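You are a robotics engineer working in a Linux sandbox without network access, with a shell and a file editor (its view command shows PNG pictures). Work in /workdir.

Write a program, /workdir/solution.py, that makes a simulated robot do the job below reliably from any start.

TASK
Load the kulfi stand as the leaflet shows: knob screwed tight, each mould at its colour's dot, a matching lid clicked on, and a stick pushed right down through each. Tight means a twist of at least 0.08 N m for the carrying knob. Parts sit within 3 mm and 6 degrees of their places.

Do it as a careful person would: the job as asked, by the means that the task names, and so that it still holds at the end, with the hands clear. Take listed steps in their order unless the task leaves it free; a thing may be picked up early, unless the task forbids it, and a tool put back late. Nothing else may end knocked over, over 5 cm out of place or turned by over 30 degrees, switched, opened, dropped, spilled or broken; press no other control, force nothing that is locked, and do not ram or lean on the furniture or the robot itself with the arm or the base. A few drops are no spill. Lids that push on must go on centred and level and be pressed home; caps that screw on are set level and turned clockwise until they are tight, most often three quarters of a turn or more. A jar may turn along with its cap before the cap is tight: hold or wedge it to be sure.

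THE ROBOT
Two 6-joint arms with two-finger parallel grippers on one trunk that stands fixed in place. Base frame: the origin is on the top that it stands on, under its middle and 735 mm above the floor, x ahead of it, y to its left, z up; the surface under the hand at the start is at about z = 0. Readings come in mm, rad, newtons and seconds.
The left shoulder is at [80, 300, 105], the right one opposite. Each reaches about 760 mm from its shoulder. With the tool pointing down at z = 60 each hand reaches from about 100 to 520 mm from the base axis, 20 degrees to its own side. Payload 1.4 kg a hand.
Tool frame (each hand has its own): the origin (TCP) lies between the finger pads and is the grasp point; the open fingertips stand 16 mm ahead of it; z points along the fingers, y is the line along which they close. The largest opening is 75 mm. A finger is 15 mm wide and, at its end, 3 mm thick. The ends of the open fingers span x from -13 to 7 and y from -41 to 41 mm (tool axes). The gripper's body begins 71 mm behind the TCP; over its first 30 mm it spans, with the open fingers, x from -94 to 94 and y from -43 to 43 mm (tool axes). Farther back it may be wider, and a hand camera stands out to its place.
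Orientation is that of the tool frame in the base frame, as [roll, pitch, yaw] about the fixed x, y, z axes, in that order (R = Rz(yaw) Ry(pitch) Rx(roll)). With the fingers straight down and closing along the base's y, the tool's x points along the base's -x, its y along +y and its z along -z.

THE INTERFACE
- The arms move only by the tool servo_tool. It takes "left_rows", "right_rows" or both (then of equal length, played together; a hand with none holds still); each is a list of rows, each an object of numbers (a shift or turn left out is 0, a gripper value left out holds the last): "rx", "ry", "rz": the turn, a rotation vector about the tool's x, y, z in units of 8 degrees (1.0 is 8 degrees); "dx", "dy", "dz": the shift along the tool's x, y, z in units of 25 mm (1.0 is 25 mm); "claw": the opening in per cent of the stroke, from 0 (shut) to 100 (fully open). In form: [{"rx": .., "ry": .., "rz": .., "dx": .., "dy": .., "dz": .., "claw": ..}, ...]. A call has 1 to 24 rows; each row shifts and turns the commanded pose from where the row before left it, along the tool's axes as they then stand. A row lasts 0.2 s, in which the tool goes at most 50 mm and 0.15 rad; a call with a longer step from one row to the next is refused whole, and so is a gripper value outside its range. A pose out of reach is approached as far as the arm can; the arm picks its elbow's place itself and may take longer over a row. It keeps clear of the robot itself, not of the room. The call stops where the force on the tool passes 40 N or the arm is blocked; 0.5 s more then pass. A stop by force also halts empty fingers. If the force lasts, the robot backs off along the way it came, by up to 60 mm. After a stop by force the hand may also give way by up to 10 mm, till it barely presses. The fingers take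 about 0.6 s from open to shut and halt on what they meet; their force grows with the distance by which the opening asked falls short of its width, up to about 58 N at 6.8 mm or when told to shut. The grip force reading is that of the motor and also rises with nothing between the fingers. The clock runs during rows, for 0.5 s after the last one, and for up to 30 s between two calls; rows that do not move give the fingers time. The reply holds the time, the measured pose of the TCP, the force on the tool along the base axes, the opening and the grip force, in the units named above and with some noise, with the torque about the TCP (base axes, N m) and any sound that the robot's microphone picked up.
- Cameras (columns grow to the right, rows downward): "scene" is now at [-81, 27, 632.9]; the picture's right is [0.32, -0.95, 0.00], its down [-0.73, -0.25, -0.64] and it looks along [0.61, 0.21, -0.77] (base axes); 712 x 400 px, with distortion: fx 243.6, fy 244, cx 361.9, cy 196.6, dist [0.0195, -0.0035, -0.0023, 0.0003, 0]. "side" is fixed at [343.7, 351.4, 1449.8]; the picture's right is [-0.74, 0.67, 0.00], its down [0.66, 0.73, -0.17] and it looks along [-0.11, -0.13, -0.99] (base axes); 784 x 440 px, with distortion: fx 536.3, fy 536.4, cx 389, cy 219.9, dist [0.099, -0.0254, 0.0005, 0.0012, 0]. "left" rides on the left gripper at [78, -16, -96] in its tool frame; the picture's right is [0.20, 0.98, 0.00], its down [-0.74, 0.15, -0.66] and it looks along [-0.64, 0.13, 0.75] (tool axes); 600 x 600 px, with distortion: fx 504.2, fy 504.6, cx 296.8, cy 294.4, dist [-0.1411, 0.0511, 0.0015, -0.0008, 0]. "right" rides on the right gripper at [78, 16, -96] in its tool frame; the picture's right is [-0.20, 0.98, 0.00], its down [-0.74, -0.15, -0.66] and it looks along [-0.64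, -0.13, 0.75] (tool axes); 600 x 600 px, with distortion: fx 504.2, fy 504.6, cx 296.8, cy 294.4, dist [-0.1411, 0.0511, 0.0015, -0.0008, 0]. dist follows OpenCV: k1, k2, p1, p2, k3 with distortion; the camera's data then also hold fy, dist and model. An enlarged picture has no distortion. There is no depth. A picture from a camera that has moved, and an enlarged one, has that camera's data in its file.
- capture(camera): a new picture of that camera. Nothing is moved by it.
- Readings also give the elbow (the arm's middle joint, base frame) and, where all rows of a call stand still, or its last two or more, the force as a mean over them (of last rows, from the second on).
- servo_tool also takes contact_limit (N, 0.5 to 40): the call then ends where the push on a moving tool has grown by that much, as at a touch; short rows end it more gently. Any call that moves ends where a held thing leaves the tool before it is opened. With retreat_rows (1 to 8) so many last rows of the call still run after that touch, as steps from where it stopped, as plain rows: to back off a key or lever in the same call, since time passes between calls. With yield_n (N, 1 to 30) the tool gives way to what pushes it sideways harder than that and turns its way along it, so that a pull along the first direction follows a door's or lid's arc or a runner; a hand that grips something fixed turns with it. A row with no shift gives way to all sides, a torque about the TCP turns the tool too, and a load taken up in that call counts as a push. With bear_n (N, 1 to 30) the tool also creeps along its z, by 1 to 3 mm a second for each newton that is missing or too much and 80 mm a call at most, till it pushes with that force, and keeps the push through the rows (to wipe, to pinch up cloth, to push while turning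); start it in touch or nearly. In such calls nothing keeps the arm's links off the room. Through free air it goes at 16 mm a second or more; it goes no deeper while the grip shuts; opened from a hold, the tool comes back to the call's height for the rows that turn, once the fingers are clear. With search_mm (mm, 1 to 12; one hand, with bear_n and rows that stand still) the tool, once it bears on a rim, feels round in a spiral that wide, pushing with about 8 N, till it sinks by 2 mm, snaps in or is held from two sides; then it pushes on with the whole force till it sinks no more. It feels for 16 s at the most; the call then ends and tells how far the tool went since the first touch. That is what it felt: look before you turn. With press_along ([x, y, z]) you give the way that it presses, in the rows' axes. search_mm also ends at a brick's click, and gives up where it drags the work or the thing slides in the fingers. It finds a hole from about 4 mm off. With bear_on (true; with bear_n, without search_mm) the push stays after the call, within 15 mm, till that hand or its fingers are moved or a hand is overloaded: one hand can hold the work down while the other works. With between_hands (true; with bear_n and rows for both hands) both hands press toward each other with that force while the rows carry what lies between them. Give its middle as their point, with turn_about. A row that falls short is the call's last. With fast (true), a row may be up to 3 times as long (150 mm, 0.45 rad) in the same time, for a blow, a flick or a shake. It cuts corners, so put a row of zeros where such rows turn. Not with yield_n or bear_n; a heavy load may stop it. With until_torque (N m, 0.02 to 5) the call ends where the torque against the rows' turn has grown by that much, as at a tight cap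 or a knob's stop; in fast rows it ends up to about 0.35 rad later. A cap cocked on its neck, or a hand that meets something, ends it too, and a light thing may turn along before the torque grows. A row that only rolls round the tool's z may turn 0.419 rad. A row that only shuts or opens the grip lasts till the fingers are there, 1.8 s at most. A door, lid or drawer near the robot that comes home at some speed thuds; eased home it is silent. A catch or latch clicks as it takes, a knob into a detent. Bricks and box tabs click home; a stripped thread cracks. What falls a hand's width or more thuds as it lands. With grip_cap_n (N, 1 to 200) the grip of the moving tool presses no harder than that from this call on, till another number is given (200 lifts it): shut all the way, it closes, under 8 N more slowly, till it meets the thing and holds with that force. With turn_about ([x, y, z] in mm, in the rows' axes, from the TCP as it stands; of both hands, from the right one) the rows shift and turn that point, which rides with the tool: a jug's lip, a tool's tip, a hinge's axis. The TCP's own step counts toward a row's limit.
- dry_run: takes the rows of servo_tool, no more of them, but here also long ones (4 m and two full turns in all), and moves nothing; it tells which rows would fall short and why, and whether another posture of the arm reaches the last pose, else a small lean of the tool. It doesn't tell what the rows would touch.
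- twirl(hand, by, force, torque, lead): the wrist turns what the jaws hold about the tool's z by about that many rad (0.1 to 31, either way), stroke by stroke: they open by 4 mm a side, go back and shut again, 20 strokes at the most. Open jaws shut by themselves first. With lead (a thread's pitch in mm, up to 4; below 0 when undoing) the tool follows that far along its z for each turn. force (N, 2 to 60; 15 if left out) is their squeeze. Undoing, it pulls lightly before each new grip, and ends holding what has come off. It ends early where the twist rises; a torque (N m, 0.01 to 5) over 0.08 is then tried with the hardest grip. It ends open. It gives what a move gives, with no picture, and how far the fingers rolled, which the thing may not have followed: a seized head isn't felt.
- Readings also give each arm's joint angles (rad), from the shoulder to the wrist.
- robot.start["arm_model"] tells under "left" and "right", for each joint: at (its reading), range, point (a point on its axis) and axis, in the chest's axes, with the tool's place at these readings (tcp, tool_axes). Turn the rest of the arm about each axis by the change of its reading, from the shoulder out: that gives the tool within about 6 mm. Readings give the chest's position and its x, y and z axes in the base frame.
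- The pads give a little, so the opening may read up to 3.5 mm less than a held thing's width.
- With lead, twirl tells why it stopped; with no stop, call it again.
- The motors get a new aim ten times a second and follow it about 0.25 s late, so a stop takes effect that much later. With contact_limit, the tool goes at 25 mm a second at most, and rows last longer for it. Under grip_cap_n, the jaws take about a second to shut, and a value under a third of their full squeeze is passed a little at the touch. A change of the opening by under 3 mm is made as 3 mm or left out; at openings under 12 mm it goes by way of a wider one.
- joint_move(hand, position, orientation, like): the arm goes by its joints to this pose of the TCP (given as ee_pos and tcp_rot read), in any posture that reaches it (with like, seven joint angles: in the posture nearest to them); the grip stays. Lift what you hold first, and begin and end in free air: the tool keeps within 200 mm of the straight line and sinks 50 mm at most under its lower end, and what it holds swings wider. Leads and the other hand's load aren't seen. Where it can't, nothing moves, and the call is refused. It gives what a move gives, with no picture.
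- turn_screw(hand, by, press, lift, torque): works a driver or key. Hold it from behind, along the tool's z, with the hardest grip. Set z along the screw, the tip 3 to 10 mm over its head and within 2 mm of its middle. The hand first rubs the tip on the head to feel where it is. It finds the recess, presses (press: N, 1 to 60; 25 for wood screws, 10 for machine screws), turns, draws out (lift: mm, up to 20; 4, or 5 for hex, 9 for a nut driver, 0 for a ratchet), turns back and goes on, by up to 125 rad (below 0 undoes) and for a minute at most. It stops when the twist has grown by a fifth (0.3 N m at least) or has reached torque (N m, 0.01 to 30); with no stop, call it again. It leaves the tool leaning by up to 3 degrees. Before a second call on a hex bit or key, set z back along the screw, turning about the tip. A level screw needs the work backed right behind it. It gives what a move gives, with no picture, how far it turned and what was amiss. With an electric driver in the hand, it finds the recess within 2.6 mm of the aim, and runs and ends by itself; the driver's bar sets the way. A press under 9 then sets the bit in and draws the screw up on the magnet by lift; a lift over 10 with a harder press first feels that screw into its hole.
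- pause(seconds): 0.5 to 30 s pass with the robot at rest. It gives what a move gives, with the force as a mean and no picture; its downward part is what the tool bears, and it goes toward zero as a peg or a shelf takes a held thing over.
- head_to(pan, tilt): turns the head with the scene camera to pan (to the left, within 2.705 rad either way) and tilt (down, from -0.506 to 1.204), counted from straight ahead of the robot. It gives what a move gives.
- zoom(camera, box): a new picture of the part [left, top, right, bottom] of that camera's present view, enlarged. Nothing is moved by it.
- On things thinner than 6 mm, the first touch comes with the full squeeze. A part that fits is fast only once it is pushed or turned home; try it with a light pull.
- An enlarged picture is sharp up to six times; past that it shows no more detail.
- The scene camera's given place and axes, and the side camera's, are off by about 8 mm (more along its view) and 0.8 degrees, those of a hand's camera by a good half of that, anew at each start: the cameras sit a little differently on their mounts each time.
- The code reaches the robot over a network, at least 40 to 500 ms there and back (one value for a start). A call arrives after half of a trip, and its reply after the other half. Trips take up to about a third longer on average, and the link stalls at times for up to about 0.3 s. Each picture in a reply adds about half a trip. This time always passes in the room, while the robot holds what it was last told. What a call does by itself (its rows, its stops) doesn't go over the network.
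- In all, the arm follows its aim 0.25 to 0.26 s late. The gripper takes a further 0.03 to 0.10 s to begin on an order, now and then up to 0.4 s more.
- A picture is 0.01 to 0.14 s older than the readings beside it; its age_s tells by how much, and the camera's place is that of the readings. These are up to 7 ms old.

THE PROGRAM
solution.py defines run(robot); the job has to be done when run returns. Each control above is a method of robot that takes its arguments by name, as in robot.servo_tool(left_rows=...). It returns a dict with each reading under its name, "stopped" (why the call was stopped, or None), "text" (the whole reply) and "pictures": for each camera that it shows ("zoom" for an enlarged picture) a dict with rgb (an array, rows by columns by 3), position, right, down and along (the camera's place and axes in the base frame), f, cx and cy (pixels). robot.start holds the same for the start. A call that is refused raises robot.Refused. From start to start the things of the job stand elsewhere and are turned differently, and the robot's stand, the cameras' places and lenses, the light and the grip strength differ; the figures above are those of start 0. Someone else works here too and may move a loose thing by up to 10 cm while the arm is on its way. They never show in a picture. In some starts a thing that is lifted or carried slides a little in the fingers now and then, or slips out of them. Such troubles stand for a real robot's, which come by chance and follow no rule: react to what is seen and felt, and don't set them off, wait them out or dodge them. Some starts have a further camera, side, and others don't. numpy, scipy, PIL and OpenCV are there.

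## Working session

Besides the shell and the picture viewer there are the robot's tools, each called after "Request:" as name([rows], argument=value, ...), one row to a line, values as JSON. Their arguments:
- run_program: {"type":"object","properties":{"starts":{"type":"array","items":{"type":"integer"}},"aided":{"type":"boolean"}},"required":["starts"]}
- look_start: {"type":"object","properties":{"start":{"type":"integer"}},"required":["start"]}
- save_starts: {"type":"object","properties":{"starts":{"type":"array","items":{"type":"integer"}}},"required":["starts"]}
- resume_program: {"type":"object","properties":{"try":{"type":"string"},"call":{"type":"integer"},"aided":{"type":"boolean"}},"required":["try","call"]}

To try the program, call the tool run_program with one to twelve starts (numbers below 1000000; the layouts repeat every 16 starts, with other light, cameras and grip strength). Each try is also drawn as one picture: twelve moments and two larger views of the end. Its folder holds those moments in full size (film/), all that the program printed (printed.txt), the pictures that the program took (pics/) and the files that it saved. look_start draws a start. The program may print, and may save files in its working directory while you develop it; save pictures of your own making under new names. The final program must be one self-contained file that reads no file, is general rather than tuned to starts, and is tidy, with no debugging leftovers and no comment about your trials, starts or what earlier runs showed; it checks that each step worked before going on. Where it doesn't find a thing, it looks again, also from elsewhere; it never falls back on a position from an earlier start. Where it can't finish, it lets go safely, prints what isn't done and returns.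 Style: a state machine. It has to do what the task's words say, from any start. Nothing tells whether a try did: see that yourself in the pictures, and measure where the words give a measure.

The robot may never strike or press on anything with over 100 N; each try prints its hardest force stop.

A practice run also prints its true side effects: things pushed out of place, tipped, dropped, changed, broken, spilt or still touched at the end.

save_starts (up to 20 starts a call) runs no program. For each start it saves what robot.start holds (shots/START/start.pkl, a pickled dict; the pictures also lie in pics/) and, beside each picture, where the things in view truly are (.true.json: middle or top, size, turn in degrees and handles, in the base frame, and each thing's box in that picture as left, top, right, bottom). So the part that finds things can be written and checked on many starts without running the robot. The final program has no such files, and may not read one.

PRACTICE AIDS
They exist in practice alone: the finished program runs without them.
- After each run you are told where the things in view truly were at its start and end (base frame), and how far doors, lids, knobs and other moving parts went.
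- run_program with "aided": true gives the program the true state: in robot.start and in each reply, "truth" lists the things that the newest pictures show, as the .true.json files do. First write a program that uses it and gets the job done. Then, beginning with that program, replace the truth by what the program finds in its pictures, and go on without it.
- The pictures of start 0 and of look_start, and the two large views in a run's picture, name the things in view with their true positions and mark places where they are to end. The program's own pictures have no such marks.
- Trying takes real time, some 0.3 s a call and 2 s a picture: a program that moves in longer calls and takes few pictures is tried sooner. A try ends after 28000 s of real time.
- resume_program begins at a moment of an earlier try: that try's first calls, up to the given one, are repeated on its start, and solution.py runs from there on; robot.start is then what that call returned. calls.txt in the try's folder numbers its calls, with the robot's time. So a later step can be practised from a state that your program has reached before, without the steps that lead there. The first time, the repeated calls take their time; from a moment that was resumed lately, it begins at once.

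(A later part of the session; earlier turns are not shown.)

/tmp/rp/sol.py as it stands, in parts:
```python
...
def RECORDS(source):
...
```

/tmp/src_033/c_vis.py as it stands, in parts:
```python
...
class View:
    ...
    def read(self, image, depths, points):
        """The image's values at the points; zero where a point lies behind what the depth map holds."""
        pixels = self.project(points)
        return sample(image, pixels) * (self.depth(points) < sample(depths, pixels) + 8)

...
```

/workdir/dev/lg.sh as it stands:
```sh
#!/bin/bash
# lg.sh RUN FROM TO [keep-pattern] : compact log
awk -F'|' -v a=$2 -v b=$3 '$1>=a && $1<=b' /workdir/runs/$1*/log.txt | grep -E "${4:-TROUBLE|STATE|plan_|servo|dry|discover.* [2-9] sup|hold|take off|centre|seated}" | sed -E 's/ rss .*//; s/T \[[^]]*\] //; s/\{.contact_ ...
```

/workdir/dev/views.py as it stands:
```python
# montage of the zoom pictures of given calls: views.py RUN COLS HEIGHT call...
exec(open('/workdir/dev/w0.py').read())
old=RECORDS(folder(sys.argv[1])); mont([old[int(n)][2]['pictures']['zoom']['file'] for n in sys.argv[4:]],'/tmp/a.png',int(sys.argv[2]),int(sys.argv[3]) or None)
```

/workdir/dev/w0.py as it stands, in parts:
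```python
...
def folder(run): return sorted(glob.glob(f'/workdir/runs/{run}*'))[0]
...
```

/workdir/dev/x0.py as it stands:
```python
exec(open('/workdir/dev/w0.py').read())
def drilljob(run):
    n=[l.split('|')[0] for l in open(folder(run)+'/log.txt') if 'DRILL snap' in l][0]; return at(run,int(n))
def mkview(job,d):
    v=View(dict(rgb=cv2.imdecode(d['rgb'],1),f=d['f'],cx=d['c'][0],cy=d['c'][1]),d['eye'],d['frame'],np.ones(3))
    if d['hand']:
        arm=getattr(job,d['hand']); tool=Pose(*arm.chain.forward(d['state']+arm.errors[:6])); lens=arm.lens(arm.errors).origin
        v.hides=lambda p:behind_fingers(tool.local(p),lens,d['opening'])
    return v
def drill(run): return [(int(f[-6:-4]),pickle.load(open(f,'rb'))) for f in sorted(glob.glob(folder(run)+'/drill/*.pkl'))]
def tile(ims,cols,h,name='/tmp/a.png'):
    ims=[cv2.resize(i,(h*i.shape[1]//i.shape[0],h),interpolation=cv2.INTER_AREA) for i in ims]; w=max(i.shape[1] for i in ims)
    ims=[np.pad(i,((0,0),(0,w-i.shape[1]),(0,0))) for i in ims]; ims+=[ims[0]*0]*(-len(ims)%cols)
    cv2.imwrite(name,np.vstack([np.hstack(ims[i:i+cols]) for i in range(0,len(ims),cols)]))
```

Request:
run_program(starts=[118,114,116,119,123,125,126,127,112], aided=true)

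```text
start 118: the program ran to its end; ended at 1490 s after 1018 calls; force stops 0; side effects: none; picture: runs/034_start118/film.png
truly, at the start (base frame, mm): pista kulfi mould middle [238.0, 505.0, 57.0], turned -90.0 degrees; bamboo stick middle [158.0, -285.0, 70.0], turned -90.0 degrees; mango kulfi mould middle [163.0, 425.0, 57.0], turned -90.0 degrees; bamboo stick middle [228.0, -285.0, 70.0], turned -90.0 degrees; rose kulfi mould middle [313.0, 505.0, 57.0], turned -90.0 degrees; bamboo stick middle [298.0, -285.0, 70.0], turned -90.0 degrees; pista kulfi mould middle [313.0, 425.0, 57.0], turned -90.0 degrees; bamboo stick middle [178.0, -335.0, 70.0], turned -90.0 degrees; mango kulfi mould middle [163.0, 505.0, 57.0], turned -90.0 degrees; bamboo stick middle [248.0, -335.0, 70.0], turned -90.0 degrees; rose kulfi mould middle [238.0, 425.0, 57.0], turned -90.0 degrees; bamboo stick middle [318.0, -335.0, 70.0], turned -90.0 degrees; carrying knob middle [323.0, -20.0, 29.0], turned -90.0 degrees; mould lid middle [272.0, 241.0, 21.0], turned -179.0 degrees; mould lid middle [317.0, 335.0, 21.0], turned -90.0 degrees; mould lid middle [159.0, 335.0, 21.0], turned -90.0 degrees
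truly, at the end (base frame, mm): pista kulfi mould middle [229.0, -205.0, 63.0], turned 168.0 degrees; bamboo stick middle [228.0, -206.0, 101.0], turned -38.0 degrees; mango kulfi mould middle [288.0, -174.0, 63.0], turned -129.0 degrees; bamboo stick middle [291.0, -109.0, 101.0], turned -45.0 degrees; rose kulfi mould middle [174.0, -170.0, 63.0], turned 116.0 degrees; bamboo stick middle [288.0, -174.0, 101.0], turned 14.0 degrees; pista kulfi mould middle [234.0, -73.0, 63.0], turned 168.0 degrees; bamboo stick middle [174.0, -171.0, 101.0], turned 8.0 degrees; mango kulfi mould middle [177.0, -104.0, 63.0], turned 71.0 degrees; bamboo stick middle [234.0, -74.0, 101.0], turned -4.0 degrees; rose kulfi mould middle [291.0, -108.0, 63.0], turned 89.0 degrees; bamboo stick middle [177.0, -105.0, 101.0], turned -11.0 degrees; carrying knob middle [233.0, -139.0, 147.0], turned -92.0 degrees; mould lid middle [229.0, -205.0, 107.0], turned 117.0 degrees; mould lid middle [177.0, -104.0, 107.0], turned -114.0 degrees; mould lid middle [174.0, -170.0, 107.0], turned 110.0 degrees
The kulfi stand is loaded.

start 114: the program ran to its end; ended at 1503 s after 1089 calls; force stops 0; side effects: none; picture: runs/034_start114/film.png
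truly, at the start (base frame, mm): pista kulfi mould middle [262.0, 442.0, 57.0], turned -90.0 degrees; bamboo stick middle [208.0, -335.0, 70.0], turned -90.0 degrees; mango kulfi mould middle [188.0, 361.0, 57.0], turned -90.0 degrees; bamboo stick middle [278.0, -335.0, 70.0], turned -90.0 degrees; rose kulfi mould middle [337.0, 442.0, 57.0], turned -90.0 degrees; bamboo stick middle [348.0, -335.0, 70.0], turned -90.0 degrees; pista kulfi mould middle [338.0, 362.0, 57.0], turned -90.0 degrees; bamboo stick middle [228.0, -385.0, 70.0], turned -90.0 degrees; mango kulfi mould middle [187.0, 441.0, 57.0], turned -90.0 degrees; bamboo stick middle [298.0, -385.0, 70.0], turned -90.0 degrees; rose kulfi mould middle [263.0, 362.0, 57.0], turned -90.0 degrees; bamboo stick middle [368.0, -385.0, 70.0], turned -90.0 degrees; carrying knob middle [373.0, -70.0, 29.0], turned -90.0 degrees; mould lid middle [264.0, 187.0, 21.0], turned -90.0 degrees; mould lid middle [342.0, 272.0, 21.0], turned -90.0 degrees; mould lid middle [184.0, 271.0, 21.0], turned -90.0 degrees
truly, at the end (base frame, mm): pista kulfi mould middle [280.0, -254.0, 63.0], turned 174.0 degrees; bamboo stick middle [339.0, -158.0, 101.0], turned -38.0 degrees; mango kulfi mould middle [338.0, -222.0, 63.0], turned 28.0 degrees; bamboo stick middle [283.0, -123.0, 101.0], turned 27.0 degrees; rose kulfi mould middle [224.0, -221.0, 63.0], turned 142.0 degrees; bamboo stick middle [225.0, -156.0, 101.0], turned -36.0 degrees; pista kulfi mould middle [283.0, -123.0, 63.0], turned -179.0 degrees; bamboo stick middle [339.0, -222.0, 101.0], turned -50.0 degrees; mango kulfi mould middle [225.0, -155.0, 63.0], turned 60.0 degrees; bamboo stick middle [280.0, -254.0, 101.0], turned -54.0 degrees; rose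 kulfi mould middle [340.0, -157.0, 63.0], turned 128.0 degrees; bamboo stick middle [225.0, -221.0, 101.0], turned -46.0 degrees; carrying knob middle [282.0, -189.0, 147.0], turned -121.0 degrees; mould lid middle [283.0, -123.0, 107.0], turned -141.0 degrees; mould lid middle [225.0, -155.0, 107.0], turned 121.0 degrees; mould lid middle [340.0, -157.0, 107.0], turned 107.0 degrees
The kulfi stand is loaded.

start 116: the program ran to its end; ended at 1646 s after 1099 calls; force stops 0; side effects: none; picture: runs/034_start116/film.png
truly, at the start (base frame, mm): pista kulfi mould middle [288.0, 455.0, 57.0], turned -90.0 degrees; bamboo stick middle [208.0, -335.0, 70.0], turned -90.0 degrees; mango kulfi mould middle [213.0, 375.0, 57.0], turned -90.0 degrees; bamboo stick middle [278.0, -335.0, 70.0], turned -90.0 degrees; rose kulfi mould middle [363.0, 455.0, 57.0], turned -90.0 degrees; bamboo stick middle [348.0, -335.0, 70.0], turned -90.0 degrees; pista kulfi mould middle [363.0, 375.0, 57.0], turned -90.0 degrees; bamboo stick middle [228.0, -385.0, 70.0], turned -90.0 degrees; mango kulfi mould middle [213.0, 455.0, 57.0], turned -90.0 degrees; bamboo stick middle [298.0, -385.0, 70.0], turned -90.0 degrees; rose kulfi mould middle [288.0, 375.0, 57.0], turned -90.0 degrees; carrying knob middle [373.0, -70.0, 29.0], turned -90.0 degrees; mould lid middle [289.0, 189.0, 21.0], turned -144.0 degrees; mould lid middle [367.0, 285.0, 21.0], turned -90.0 degrees; mould lid middle [198.0, 231.0, 21.0], turned 135.0 degrees; mould lid middle [365.0, 156.0, 21.0], turned 172.0 degrees
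truly, at the end (base frame, mm): pista kulfi mould middle [279.0, -256.0, 63.0], turned 178.0 degrees; bamboo stick middle [338.0, -158.0, 101.0], turned -42.0 degrees; mango kulfi mould middle [337.0, -223.0, 63.0], turned 46.0 degrees; bamboo stick middle [283.0, -124.0, 101.0], turned -17.0 degrees; rose kulfi mould middle [223.0, -221.0, 63.0], turned 152.0 degrees; bamboo stick middle [224.0, -156.0, 101.0], turned -54.0 degrees; pista kulfi mould middle [283.0, -124.0, 63.0], turned 102.0 degrees; bamboo stick middle [337.0, -223.0, 101.0], turned -55.0 degrees; mango kulfi mould middle [225.0, -155.0, 63.0], turned 65.0 degrees; bamboo stick middle [278.0, -255.0, 101.0], turned -55.0 degrees; rose kulfi mould middle [339.0, -158.0, 63.0], turned 125.0 degrees; bamboo stick middle [222.0, -222.0, 101.0], turned -50.0 degrees; carrying knob middle [282.0, -190.0, 147.0], turned -85.0 degrees; mould lid middle [283.0, -124.0, 107.0], turned 162.0 degrees; mould lid middle [225.0, -155.0, 107.0], turned 118.0 degrees; mould lid middle [339.0, -158.0, 107.0], turned -9.0 degrees
fetch: the green mould slipped out of the fingers
fetch: the orange lid is not seen where it was
The kulfi stand is loaded.

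start 119: the program ran to its end; ended at 1497 s after 1102 calls; force stops 0; side effects: none; picture: runs/034_start119/film.png
truly, at the start (base frame, mm): pista kulfi mould middle [280.0, 454.0, 57.0], turned -90.0 degrees; bamboo stick middle [208.0, -335.0, 70.0], turned -90.0 degrees; mango kulfi mould middle [205.0, 375.0, 57.0], turned -90.0 degrees; bamboo stick middle [278.0, -335.0, 70.0], turned -90.0 degrees; rose kulfi mould middle [355.0, 454.0, 57.0], turned -90.0 degrees; bamboo stick middle [348.0, -335.0, 70.0], turned -90.0 degrees; pista kulfi mould middle [355.0, 374.0, 57.0], turned -90.0 degrees; bamboo stick middle [228.0, -385.0, 70.0], turned -90.0 degrees; mango kulfi mould middle [205.0, 455.0, 57.0], turned -90.0 degrees; bamboo stick middle [298.0, -385.0, 70.0], turned -90.0 degrees; rose kulfi mould middle [280.0, 374.0, 57.0], turned -90.0 degrees; carrying knob middle [373.0, -70.0, 29.0], turned -90.0 degrees; mould lid middle [279.0, 199.0, 21.0], turned -90.0 degrees; mould lid middle [358.0, 284.0, 21.0], turned -90.0 degrees; mould lid middle [200.0, 285.0, 21.0], turned -90.0 degrees; mould lid middle [358.0, 199.0, 21.0], turned -90.0 degrees
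truly, at the end (base frame, mm): pista kulfi mould middle [280.0, -255.0, 63.0], turned 157.0 degrees; bamboo stick middle [339.0, -157.0, 101.0], turned -41.0 degrees; mango kulfi mould middle [338.0, -223.0, 63.0], turned 14.0 degrees; bamboo stick middle [283.0, -125.0, 101.0], turned 22.0 degrees; rose kulfi mould middle [224.0, -221.0, 63.0], turned 112.0 degrees; bamboo stick middle [224.0, -156.0, 101.0], turned -61.0 degrees; pista kulfi mould middle [283.0, -124.0, 63.0], turned 171.0 degrees; bamboo stick middle [337.0, -223.0, 101.0], turned -54.0 degrees; mango kulfi mould middle [225.0, -156.0, 63.0], turned 47.0 degrees; bamboo stick middle [279.0, -255.0, 101.0], turned -58.0 degrees; rose kulfi mould middle [339.0, -157.0, 63.0], turned 104.0 degrees; bamboo stick middle [223.0, -221.0, 101.0], turned -54.0 degrees; carrying knob middle [282.0, -189.0, 147.0], turned -107.0 degrees; mould lid middle [283.0, -124.0, 107.0], turned -92.0 degrees; mould lid middle [225.0, -156.0, 107.0], turned 102.0 degrees; mould lid middle [339.0, -157.0, 107.0], turned 96.0 degrees
The kulfi stand is loaded.

start 123: the program ran to its end; ended at 1484 s after 1026 calls; force stops 0; side effects: none; picture: runs/034_start123/film.png
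truly, at the start (base frame, mm): pista kulfi mould middle [261.0, 450.0, 57.0], turned -87.0 degrees; bamboo stick middle [208.0, -335.0, 70.0], turned -90.0 degrees; mango kulfi mould middle [190.0, 366.0, 57.0], turned -87.0 degrees; bamboo stick middle [278.0, -335.0, 70.0], turned -90.0 degrees; rose kulfi mould middle [335.0, 455.0, 57.0], turned -87.0 degrees; bamboo stick middle [348.0, -335.0, 70.0], turned -90.0 degrees; pista kulfi mould middle [340.0, 375.0, 57.0], turned -87.0 degrees; bamboo stick middle [228.0, -385.0, 70.0], turned -90.0 degrees; mango kulfi mould middle [186.0, 446.0, 57.0], turned -87.0 degrees; bamboo stick middle [298.0, -385.0, 70.0], turned -90.0 degrees; rose kulfi mould middle [265.0, 370.0, 57.0], turned -87.0 degrees; carrying knob middle [373.0, -70.0, 29.0], turned -90.0 degrees; mould lid middle [272.0, 157.0, 21.0], turned -72.0 degrees; mould lid middle [349.0, 285.0, 21.0], turned -87.0 degrees; mould lid middle [165.0, 298.0, 21.0], turned -102.0 degrees; mould lid middle [355.0, 200.0, 21.0], turned -87.0 degrees
truly, at the end (base frame, mm): pista kulfi mould middle [281.0, -255.0, 63.0], turned -171.0 degrees; bamboo stick middle [340.0, -158.0, 101.0], turned -38.0 degrees; mango kulfi mould middle [338.0, -224.0, 63.0], turned 31.0 degrees; bamboo stick middle [283.0, -125.0, 101.0], turned 17.0 degrees; rose kulfi mould middle [225.0, -221.0, 63.0], turned 129.0 degrees; bamboo stick middle [225.0, -155.0, 101.0], turned -58.0 degrees; pista kulfi mould middle [284.0, -124.0, 63.0], turned -171.0 degrees; bamboo stick middle [338.0, -224.0, 101.0], turned -51.0 degrees; mango kulfi mould middle [226.0, -155.0, 63.0], turned 58.0 degrees; bamboo stick middle [280.0, -256.0, 101.0], turned -60.0 degrees; rose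 kulfi mould middle [341.0, -158.0, 63.0], turned 114.0 degrees; bamboo stick middle [224.0, -221.0, 101.0], turned -46.0 degrees; carrying knob middle [282.0, -190.0, 147.0], turned -107.0 degrees; mould lid middle [284.0, -124.0, 107.0], turned -44.0 degrees; mould lid middle [226.0, -155.0, 107.0], turned 132.0 degrees; mould lid middle [225.0, -221.0, 107.0], turned -91.0 degrees
The kulfi stand is loaded.

start 125: the program ran to its end; ended at 1790 s after 1078 calls; force stops 0; side effects: none; picture: runs/034_start125/film.png
truly, at the start (base frame, mm): pista kulfi mould middle [274.0, 448.0, 57.0], turned -88.0 degrees; bamboo stick middle [208.0, -335.0, 70.0], turned -90.0 degrees; mango kulfi mould middle [202.0, 365.0, 57.0], turned -88.0 degrees; bamboo stick middle [278.0, -335.0, 70.0], turned -90.0 degrees; rose kulfi mould middle [349.0, 450.0, 57.0], turned -88.0 degrees; bamboo stick middle [348.0, -335.0, 70.0], turned -90.0 degrees; pista kulfi mould middle [352.0, 370.0, 57.0], turned -88.0 degrees; bamboo stick middle [228.0, -385.0, 70.0], turned -90.0 degrees; mango kulfi mould middle [199.0, 445.0, 57.0], turned -88.0 degrees; bamboo stick middle [298.0, -385.0, 70.0], turned -90.0 degrees; rose kulfi mould middle [277.0, 368.0, 57.0], turned -88.0 degrees; bamboo stick middle [368.0, -385.0, 70.0], turned -90.0 degrees; carrying knob middle [373.0, -70.0, 29.0], turned -90.0 degrees; mould lid middle [283.0, 193.0, 21.0], turned -88.0 degrees; mould lid middle [352.0, 267.0, 21.0], turned 141.0 degrees; mould lid middle [165.0, 290.0, 21.0], turned -3.0 degrees
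truly, at the end (base frame, mm): pista kulfi mould middle [278.0, -254.0, 63.0], turned 180.0 degrees; bamboo stick middle [340.0, -159.0, 101.0], turned -42.0 degrees; mango kulfi mould middle [336.0, -224.0, 63.0], turned 37.0 degrees; bamboo stick middle [285.0, -123.0, 101.0], turned 19.0 degrees; rose kulfi mould middle [222.0, -219.0, 63.0], turned 150.0 degrees; bamboo stick middle [226.0, -154.0, 101.0], turned -62.0 degrees; pista kulfi mould middle [284.0, -123.0, 63.0], turned -174.0 degrees; bamboo stick middle [336.0, -224.0, 101.0], turned -55.0 degrees; mango kulfi mould middle [226.0, -153.0, 63.0], turned 58.0 degrees; bamboo stick middle [278.0, -254.0, 101.0], turned -63.0 degrees; rose kulfi mould middle [340.0, -159.0, 63.0], turned 120.0 degrees; bamboo stick middle [222.0, -219.0, 101.0], turned -45.0 degrees; carrying knob middle [281.0, -189.0, 147.0], turned -123.0 degrees; mould lid middle [284.0, -123.0, 107.0], turned -141.0 degrees; mould lid middle [226.0, -153.0, 107.0], turned -11.0 degrees; mould lid middle [222.0, -219.0, 107.0], turned -147.0 degrees
fetch: the pink lid is not seen where it was
The kulfi stand is loaded.

start 126: the program ran to its end; ended at 1469 s after 1044 calls; force stops 0; side effects: none; picture: runs/034_start126/film.png
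truly, at the start (base frame, mm): pista kulfi mould middle [288.0, 455.0, 57.0], turned -90.0 degrees; bamboo stick middle [208.0, -335.0, 70.0], turned -90.0 degrees; mango kulfi mould middle [213.0, 375.0, 57.0], turned -90.0 degrees; bamboo stick middle [278.0, -335.0, 70.0], turned -90.0 degrees; rose kulfi mould middle [363.0, 455.0, 57.0], turned -90.0 degrees; bamboo stick middle [348.0, -335.0, 70.0], turned -90.0 degrees; pista kulfi mould middle [363.0, 375.0, 57.0], turned -90.0 degrees; bamboo stick middle [228.0, -385.0, 70.0], turned -90.0 degrees; mango kulfi mould middle [213.0, 455.0, 57.0], turned -90.0 degrees; bamboo stick middle [298.0, -385.0, 70.0], turned -90.0 degrees; rose kulfi mould middle [288.0, 375.0, 57.0], turned -90.0 degrees; carrying knob middle [373.0, -70.0, 29.0], turned -90.0 degrees; mould lid middle [258.0, 157.0, 21.0], turned -95.0 degrees; mould lid middle [367.0, 285.0, 21.0], turned -90.0 degrees; mould lid middle [209.0, 285.0, 21.0], turned -90.0 degrees; mould lid middle [367.0, 200.0, 21.0], turned -90.0 degrees
truly, at the end (base frame, mm): pista kulfi mould middle [280.0, -255.0, 63.0], turned 164.0 degrees; bamboo stick middle [340.0, -158.0, 101.0], turned -55.0 degrees; mango kulfi mould middle [338.0, -223.0, 63.0], turned 31.0 degrees; bamboo stick middle [283.0, -123.0, 101.0], turned 23.0 degrees; rose kulfi mould middle [223.0, -220.0, 63.0], turned 134.0 degrees; bamboo stick middle [227.0, -154.0, 101.0], turned -61.0 degrees; pista kulfi mould middle [284.0, -123.0, 63.0], turned 111.0 degrees; bamboo stick middle [338.0, -223.0, 101.0], turned -10.0 degrees; mango kulfi mould middle [226.0, -154.0, 63.0], turned 44.0 degrees; bamboo stick middle [280.0, -255.0, 101.0], turned -57.0 degrees; rose kulfi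 mould middle [339.0, -157.0, 63.0], turned 104.0 degrees; bamboo stick middle [222.0, -221.0, 101.0], turned -44.0 degrees; carrying knob middle [282.0, -189.0, 147.0], turned -98.0 degrees; mould lid middle [284.0, -123.0, 107.0], turned -80.0 degrees; mould lid middle [226.0, -154.0, 107.0], turned 105.0 degrees; mould lid middle [339.0, -157.0, 107.0], turned 49.0 degrees
fetch: the pink lid is not seen where it was
The kulfi stand is loaded.

start 127: the program ran to its end; ended at 1656 s after 989 calls; force stops 0; side effects: none; picture: runs/034_start127/film.png
truly, at the start (base frame, mm): pista kulfi mould middle [276.0, 455.0, 57.0], turned -88.0 degrees; bamboo stick middle [208.0, -335.0, 70.0], turned -90.0 degrees; mango kulfi mould middle [204.0, 372.0, 57.0], turned -88.0 degrees; bamboo stick middle [278.0, -335.0, 70.0], turned -90.0 degrees; rose kulfi mould middle [351.0, 458.0, 57.0], turned -88.0 degrees; bamboo stick middle [348.0, -335.0, 70.0], turned -90.0 degrees; pista kulfi mould middle [354.0, 378.0, 57.0], turned -88.0 degrees; bamboo stick middle [228.0, -385.0, 70.0], turned -90.0 degrees; mango kulfi mould middle [202.0, 452.0, 57.0], turned -88.0 degrees; bamboo stick middle [298.0, -385.0, 70.0], turned -90.0 degrees; rose kulfi mould middle [279.0, 375.0, 57.0], turned -88.0 degrees; carrying knob middle [373.0, -70.0, 29.0], turned -90.0 degrees; mould lid middle [286.0, 200.0, 21.0], turned -88.0 degrees; mould lid middle [361.0, 288.0, 21.0], turned -88.0 degrees; mould lid middle [204.0, 282.0, 21.0], turned -88.0 degrees; mould lid middle [364.0, 203.0, 21.0], turned -88.0 degrees
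truly, at the end (base frame, mm): pista kulfi mould middle [282.0, -256.0, 63.0], turned 174.0 degrees; bamboo stick middle [339.0, -158.0, 101.0], turned -42.0 degrees; mango kulfi mould middle [340.0, -223.0, 63.0], turned 48.0 degrees; bamboo stick middle [282.0, -124.0, 101.0], turned 20.0 degrees; rose kulfi mould middle [225.0, -222.0, 63.0], turned 138.0 degrees; bamboo stick middle [225.0, -158.0, 101.0], turned -74.0 degrees; pista kulfi mould middle [282.0, -124.0, 63.0], turned -176.0 degrees; bamboo stick middle [340.0, -223.0, 101.0], turned -53.0 degrees; mango kulfi mould middle [226.0, -157.0, 63.0], turned 60.0 degrees; bamboo stick middle [281.0, -256.0, 101.0], turned -63.0 degrees; rose kulfi mould middle [340.0, -158.0, 63.0], turned 128.0 degrees; bamboo stick middle [225.0, -223.0, 101.0], turned -49.0 degrees; carrying knob middle [283.0, -190.0, 147.0], turned -106.0 degrees; mould lid middle [282.0, -124.0, 107.0], turned -138.0 degrees; mould lid middle [226.0, -157.0, 107.0], turned 122.0 degrees; mould lid middle [340.0, -158.0, 107.0], turned -171.0 degrees
The kulfi stand is loaded.

start 112: the program ran to its end; ended at 2049 s after 1239 calls; force stops 0; side effects: none; picture: runs/034_start112/film.png
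truly, at the start (base frame, mm): pista kulfi mould middle [288.0, 505.0, 57.0], turned -90.0 degrees; bamboo stick middle [208.0, -285.0, 70.0], turned -90.0 degrees; mango kulfi mould middle [128.0, 431.0, 17.0], turned -101.0 degrees; bamboo stick middle [278.0, -285.0, 70.0], turned -90.0 degrees; rose kulfi mould middle [363.0, 505.0, 57.0], turned -90.0 degrees; bamboo stick middle [348.0, -285.0, 70.0], turned -90.0 degrees; pista kulfi mould middle [363.0, 425.0, 57.0], turned -90.0 degrees; bamboo stick middle [228.0, -335.0, 70.0], turned -90.0 degrees; mango kulfi mould middle [213.0, 505.0, 57.0], turned -90.0 degrees; bamboo stick middle [298.0, -335.0, 70.0], turned -90.0 degrees; rose kulfi mould middle [288.0, 425.0, 57.0], turned -90.0 degrees; bamboo stick middle [368.0, -335.0, 70.0], turned -90.0 degrees; carrying knob middle [373.0, -20.0, 29.0], turned -90.0 degrees; mould lid middle [288.0, 250.0, 21.0], turned -90.0 degrees; mould lid middle [367.0, 335.0, 21.0], turned -90.0 degrees; mould lid middle [191.0, 323.0, 21.0], turned 2.0 degrees
truly, at the end (base frame, mm): pista kulfi mould middle [280.0, -206.0, 63.0], turned 164.0 degrees; bamboo stick middle [339.0, -108.0, 101.0], turned -35.0 degrees; mango kulfi mould middle [338.0, -173.0, 63.0], turned -124.0 degrees; bamboo stick middle [337.0, -173.0, 101.0], turned 17.0 degrees; rose kulfi mould middle [224.0, -171.0, 63.0], turned 155.0 degrees; bamboo stick middle [280.0, -206.0, 101.0], turned -75.0 degrees; pista kulfi mould middle [282.0, -74.0, 63.0], turned 172.0 degrees; bamboo stick middle [282.0, -74.0, 101.0], turned -7.0 degrees; mango kulfi mould middle [225.0, -106.0, 63.0], turned 58.0 degrees; bamboo stick middle [224.0, -106.0, 101.0], turned -32.0 degrees; rose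 kulfi mould middle [339.0, -108.0, 63.0], turned 103.0 degrees; bamboo stick middle [224.0, -172.0, 101.0], turned -41.0 degrees; carrying knob middle [281.0, -139.0, 147.0], turned -46.0 degrees; mould lid middle [280.0, -206.0, 107.0], turned -144.0 degrees; mould lid middle [225.0, -106.0, 107.0], turned 112.0 degrees; mould lid middle [339.0, -108.0, 107.0], turned -171.0 degrees
fetch: the left arm comes too near the robot itself
insert: the stand is not as it was
fetch: the orange lid is not seen where it was
verify: the stick is not home
The kulfi stand is loaded.
```

```bash
cd /workdir; grep -H TROUBLE runs/034*/log.txt | cut -c1-120; n=$(grep "not as it was" runs/034_start112/log.txt | cut -d'|' -f1); dev/lg.sh 034_start112 $((n-8)) $((n+22)) "TROUBLE|STATE|plan_|hold|centre|servo|register" 130; python3 dev/views.py 034_start112 3 400 $(python3 - $n <<'E'
exec(open('/workdir/dev/x0.py').read())
old=RECORDS(folder('034_start112')); n=int(sys.argv[1])
print(*[k for k in sorted(old) if k<=n and old[k][0]=='zoom'][-3:])
E
)
```

```text
runs/034_start112/log.txt:239|511 TROUBLE the left arm comes too near the robot itself
runs/034_start112/log.txt:408|779 TROUBLE the stand is not as it was
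runs/034_start112/log.txt:773|1354 TROUBLE the orange lid is not seen where it was
runs/034_start112/log.txt:1049|1780 TROUBLE the stick is not home
runs/034_start116/log.txt:349|599 TROUBLE the green mould slipped out of the fingers
runs/034_start116/log.txt:641|1028 TROUBLE the orange lid is not seen where it was
runs/034_start125/log.txt:574|1033 TROUBLE the pink lid is not seen where it was
runs/034_start126/log.txt:542|845 TROUBLE the pink lid is not seen where it was
401|768 servo r 1 [163.5, 73.0, 82.2] F [-0.1, -0.2, 0.4] o 57.8 0.0 
402|770 servo r 1 {'grip_cap_n': 30} [164.2, 72.9, 81.9] F [-0.5, 1.7, 3.7] o 40.9 28.2 
403|773 servo r 12 c22 [163.4, 71.9, 128.8] F [-0.5, -1.8, -1.9] o 40.9 28.4 
404|773 hold [-2.85 -0.28 -1.44] [-19.65 -0.2 -53.82]
404|773 STATE insert
405|776 servo r 8 [265.7, -3.9, 160.5] F [-0.6, 0.9, -1.0] o 40.9 28.0 
406|779 servo r 7 [336.6, -106.6, 146.8] F [-4.9, -3.1, -5.3] o 40.9 28.7 
407|779 hold [-2.15 -0.68 -1.34] [-19.63 -0.28 -53.83]
408|779 TROUBLE the stand is not as it was
408|779 STATE recover
410|785 servo r 9 c22 [336.5, -107.3, 189.2] F [-1.6, -1.4, -3.0] o 40.9 27.9 
411|785 hold [-2.11 -0.41 -1.2 ] [-19.62 -0.31 -53.83]
412|788 servo r 7 [357.0, -229.2, 223.7] F [-4.3, 0.3, -6.1] o 40.9 28.2 
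413|791 servo r 12 [231.8, -421.1, 202.6] F [2.3, 0.0, 0.8] o 40.9 28.2 
414|791 STATE check
415|794 servo r 9 [273.4, -280.0, 228.4] F [1.0, -2.3, -2.4] o 40.9 28.6 
416|797 servo r 9 [220.9, -138.3, 216.4] F [0.6, 5.1, 4.6] o 40.9 28.2 
417|797 see register 0.68 yaw -0.34 sup 0.71 [ 5.06 -0.06 0.62] lean 0.02 d [ 4.24 -1.76 0.58]
418|800 servo r 7 [229.8, -176.3, 213.9] F [-0.1, 3.3, 1.0] o 40.9 27.9 
419|800 see register 0.72 yaw -0.21 sup 0.69 [ 0.39 0.81 -0.39] lean 0.01 d [-0.11 -0.25 -0.45]
420|802 servo r 7 [262.8, -201.3, 212.3] F [-1.2, 2.6, -1.8] o 40.9 27.7 
421|802 see register 0.67 yaw 0.32 sup 0.71 [-2.14 -0.81 -0.84] lean 0.01 d [-1.38 0.77 -0.81]
421|802 STATE choose
421|802 STATE fetch
421|802 STATE insert
422|806 servo r 6 [314.4, -169.8, 220.6] F [3.4, -0.1, 2.8] o 40.9 28.3 
423|808 servo r 6 [347.8, -114.5, 181.2] F [-5.6, -5.6, -6.9] o 40.9 28.0 
424|809 servo r 3 [343.7, -107.1, 149.9] F [4.4, 4.9, 2.8] o 40.9 28.1 
425|809 hold [-2.06 0.44 -0.94] [-19.55 -0.13 -53.86]
426|810 servo r 1 [340.1, -108.0, 142.7] F [7.1, 4.9, 3.3] o 40.9 29.0 
427|810 see register 0.59 yaw 1.31 sup 0.61 [-1.46 -8.02 1.93] lean 0.02 d [ 0.87 -0.33 1.89]
427|810 hold [-2.08 -0.47 -0.9 ] [-19.63 -0.36 -53.83]
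427|810 centre 0 [-1.58 -0.05 45.1 ] 0.45
428|812 servo r 1 [341.0, -107.7, 143.5] F [5.5, 4.7, 3.5] o 40.9 28.1 
429|812 see register 0.54 yaw 0.24 sup 0.58 [-0.86 -0.92 -0.3 ] lean 0.01 d [-0.42 0.48 -0.3 ]
429|812 hold [-2.21 -0.36 -0.75] [-19.57 -0.22 -53.85]
429|812 centre 0 [ 0.32 -0.04 46.62] 0.02
430|814 servo r 3 c22 [340.6, -108.1, 134.1] F [2.1, 1.5, -0.8] o 40.9 28.6 
```

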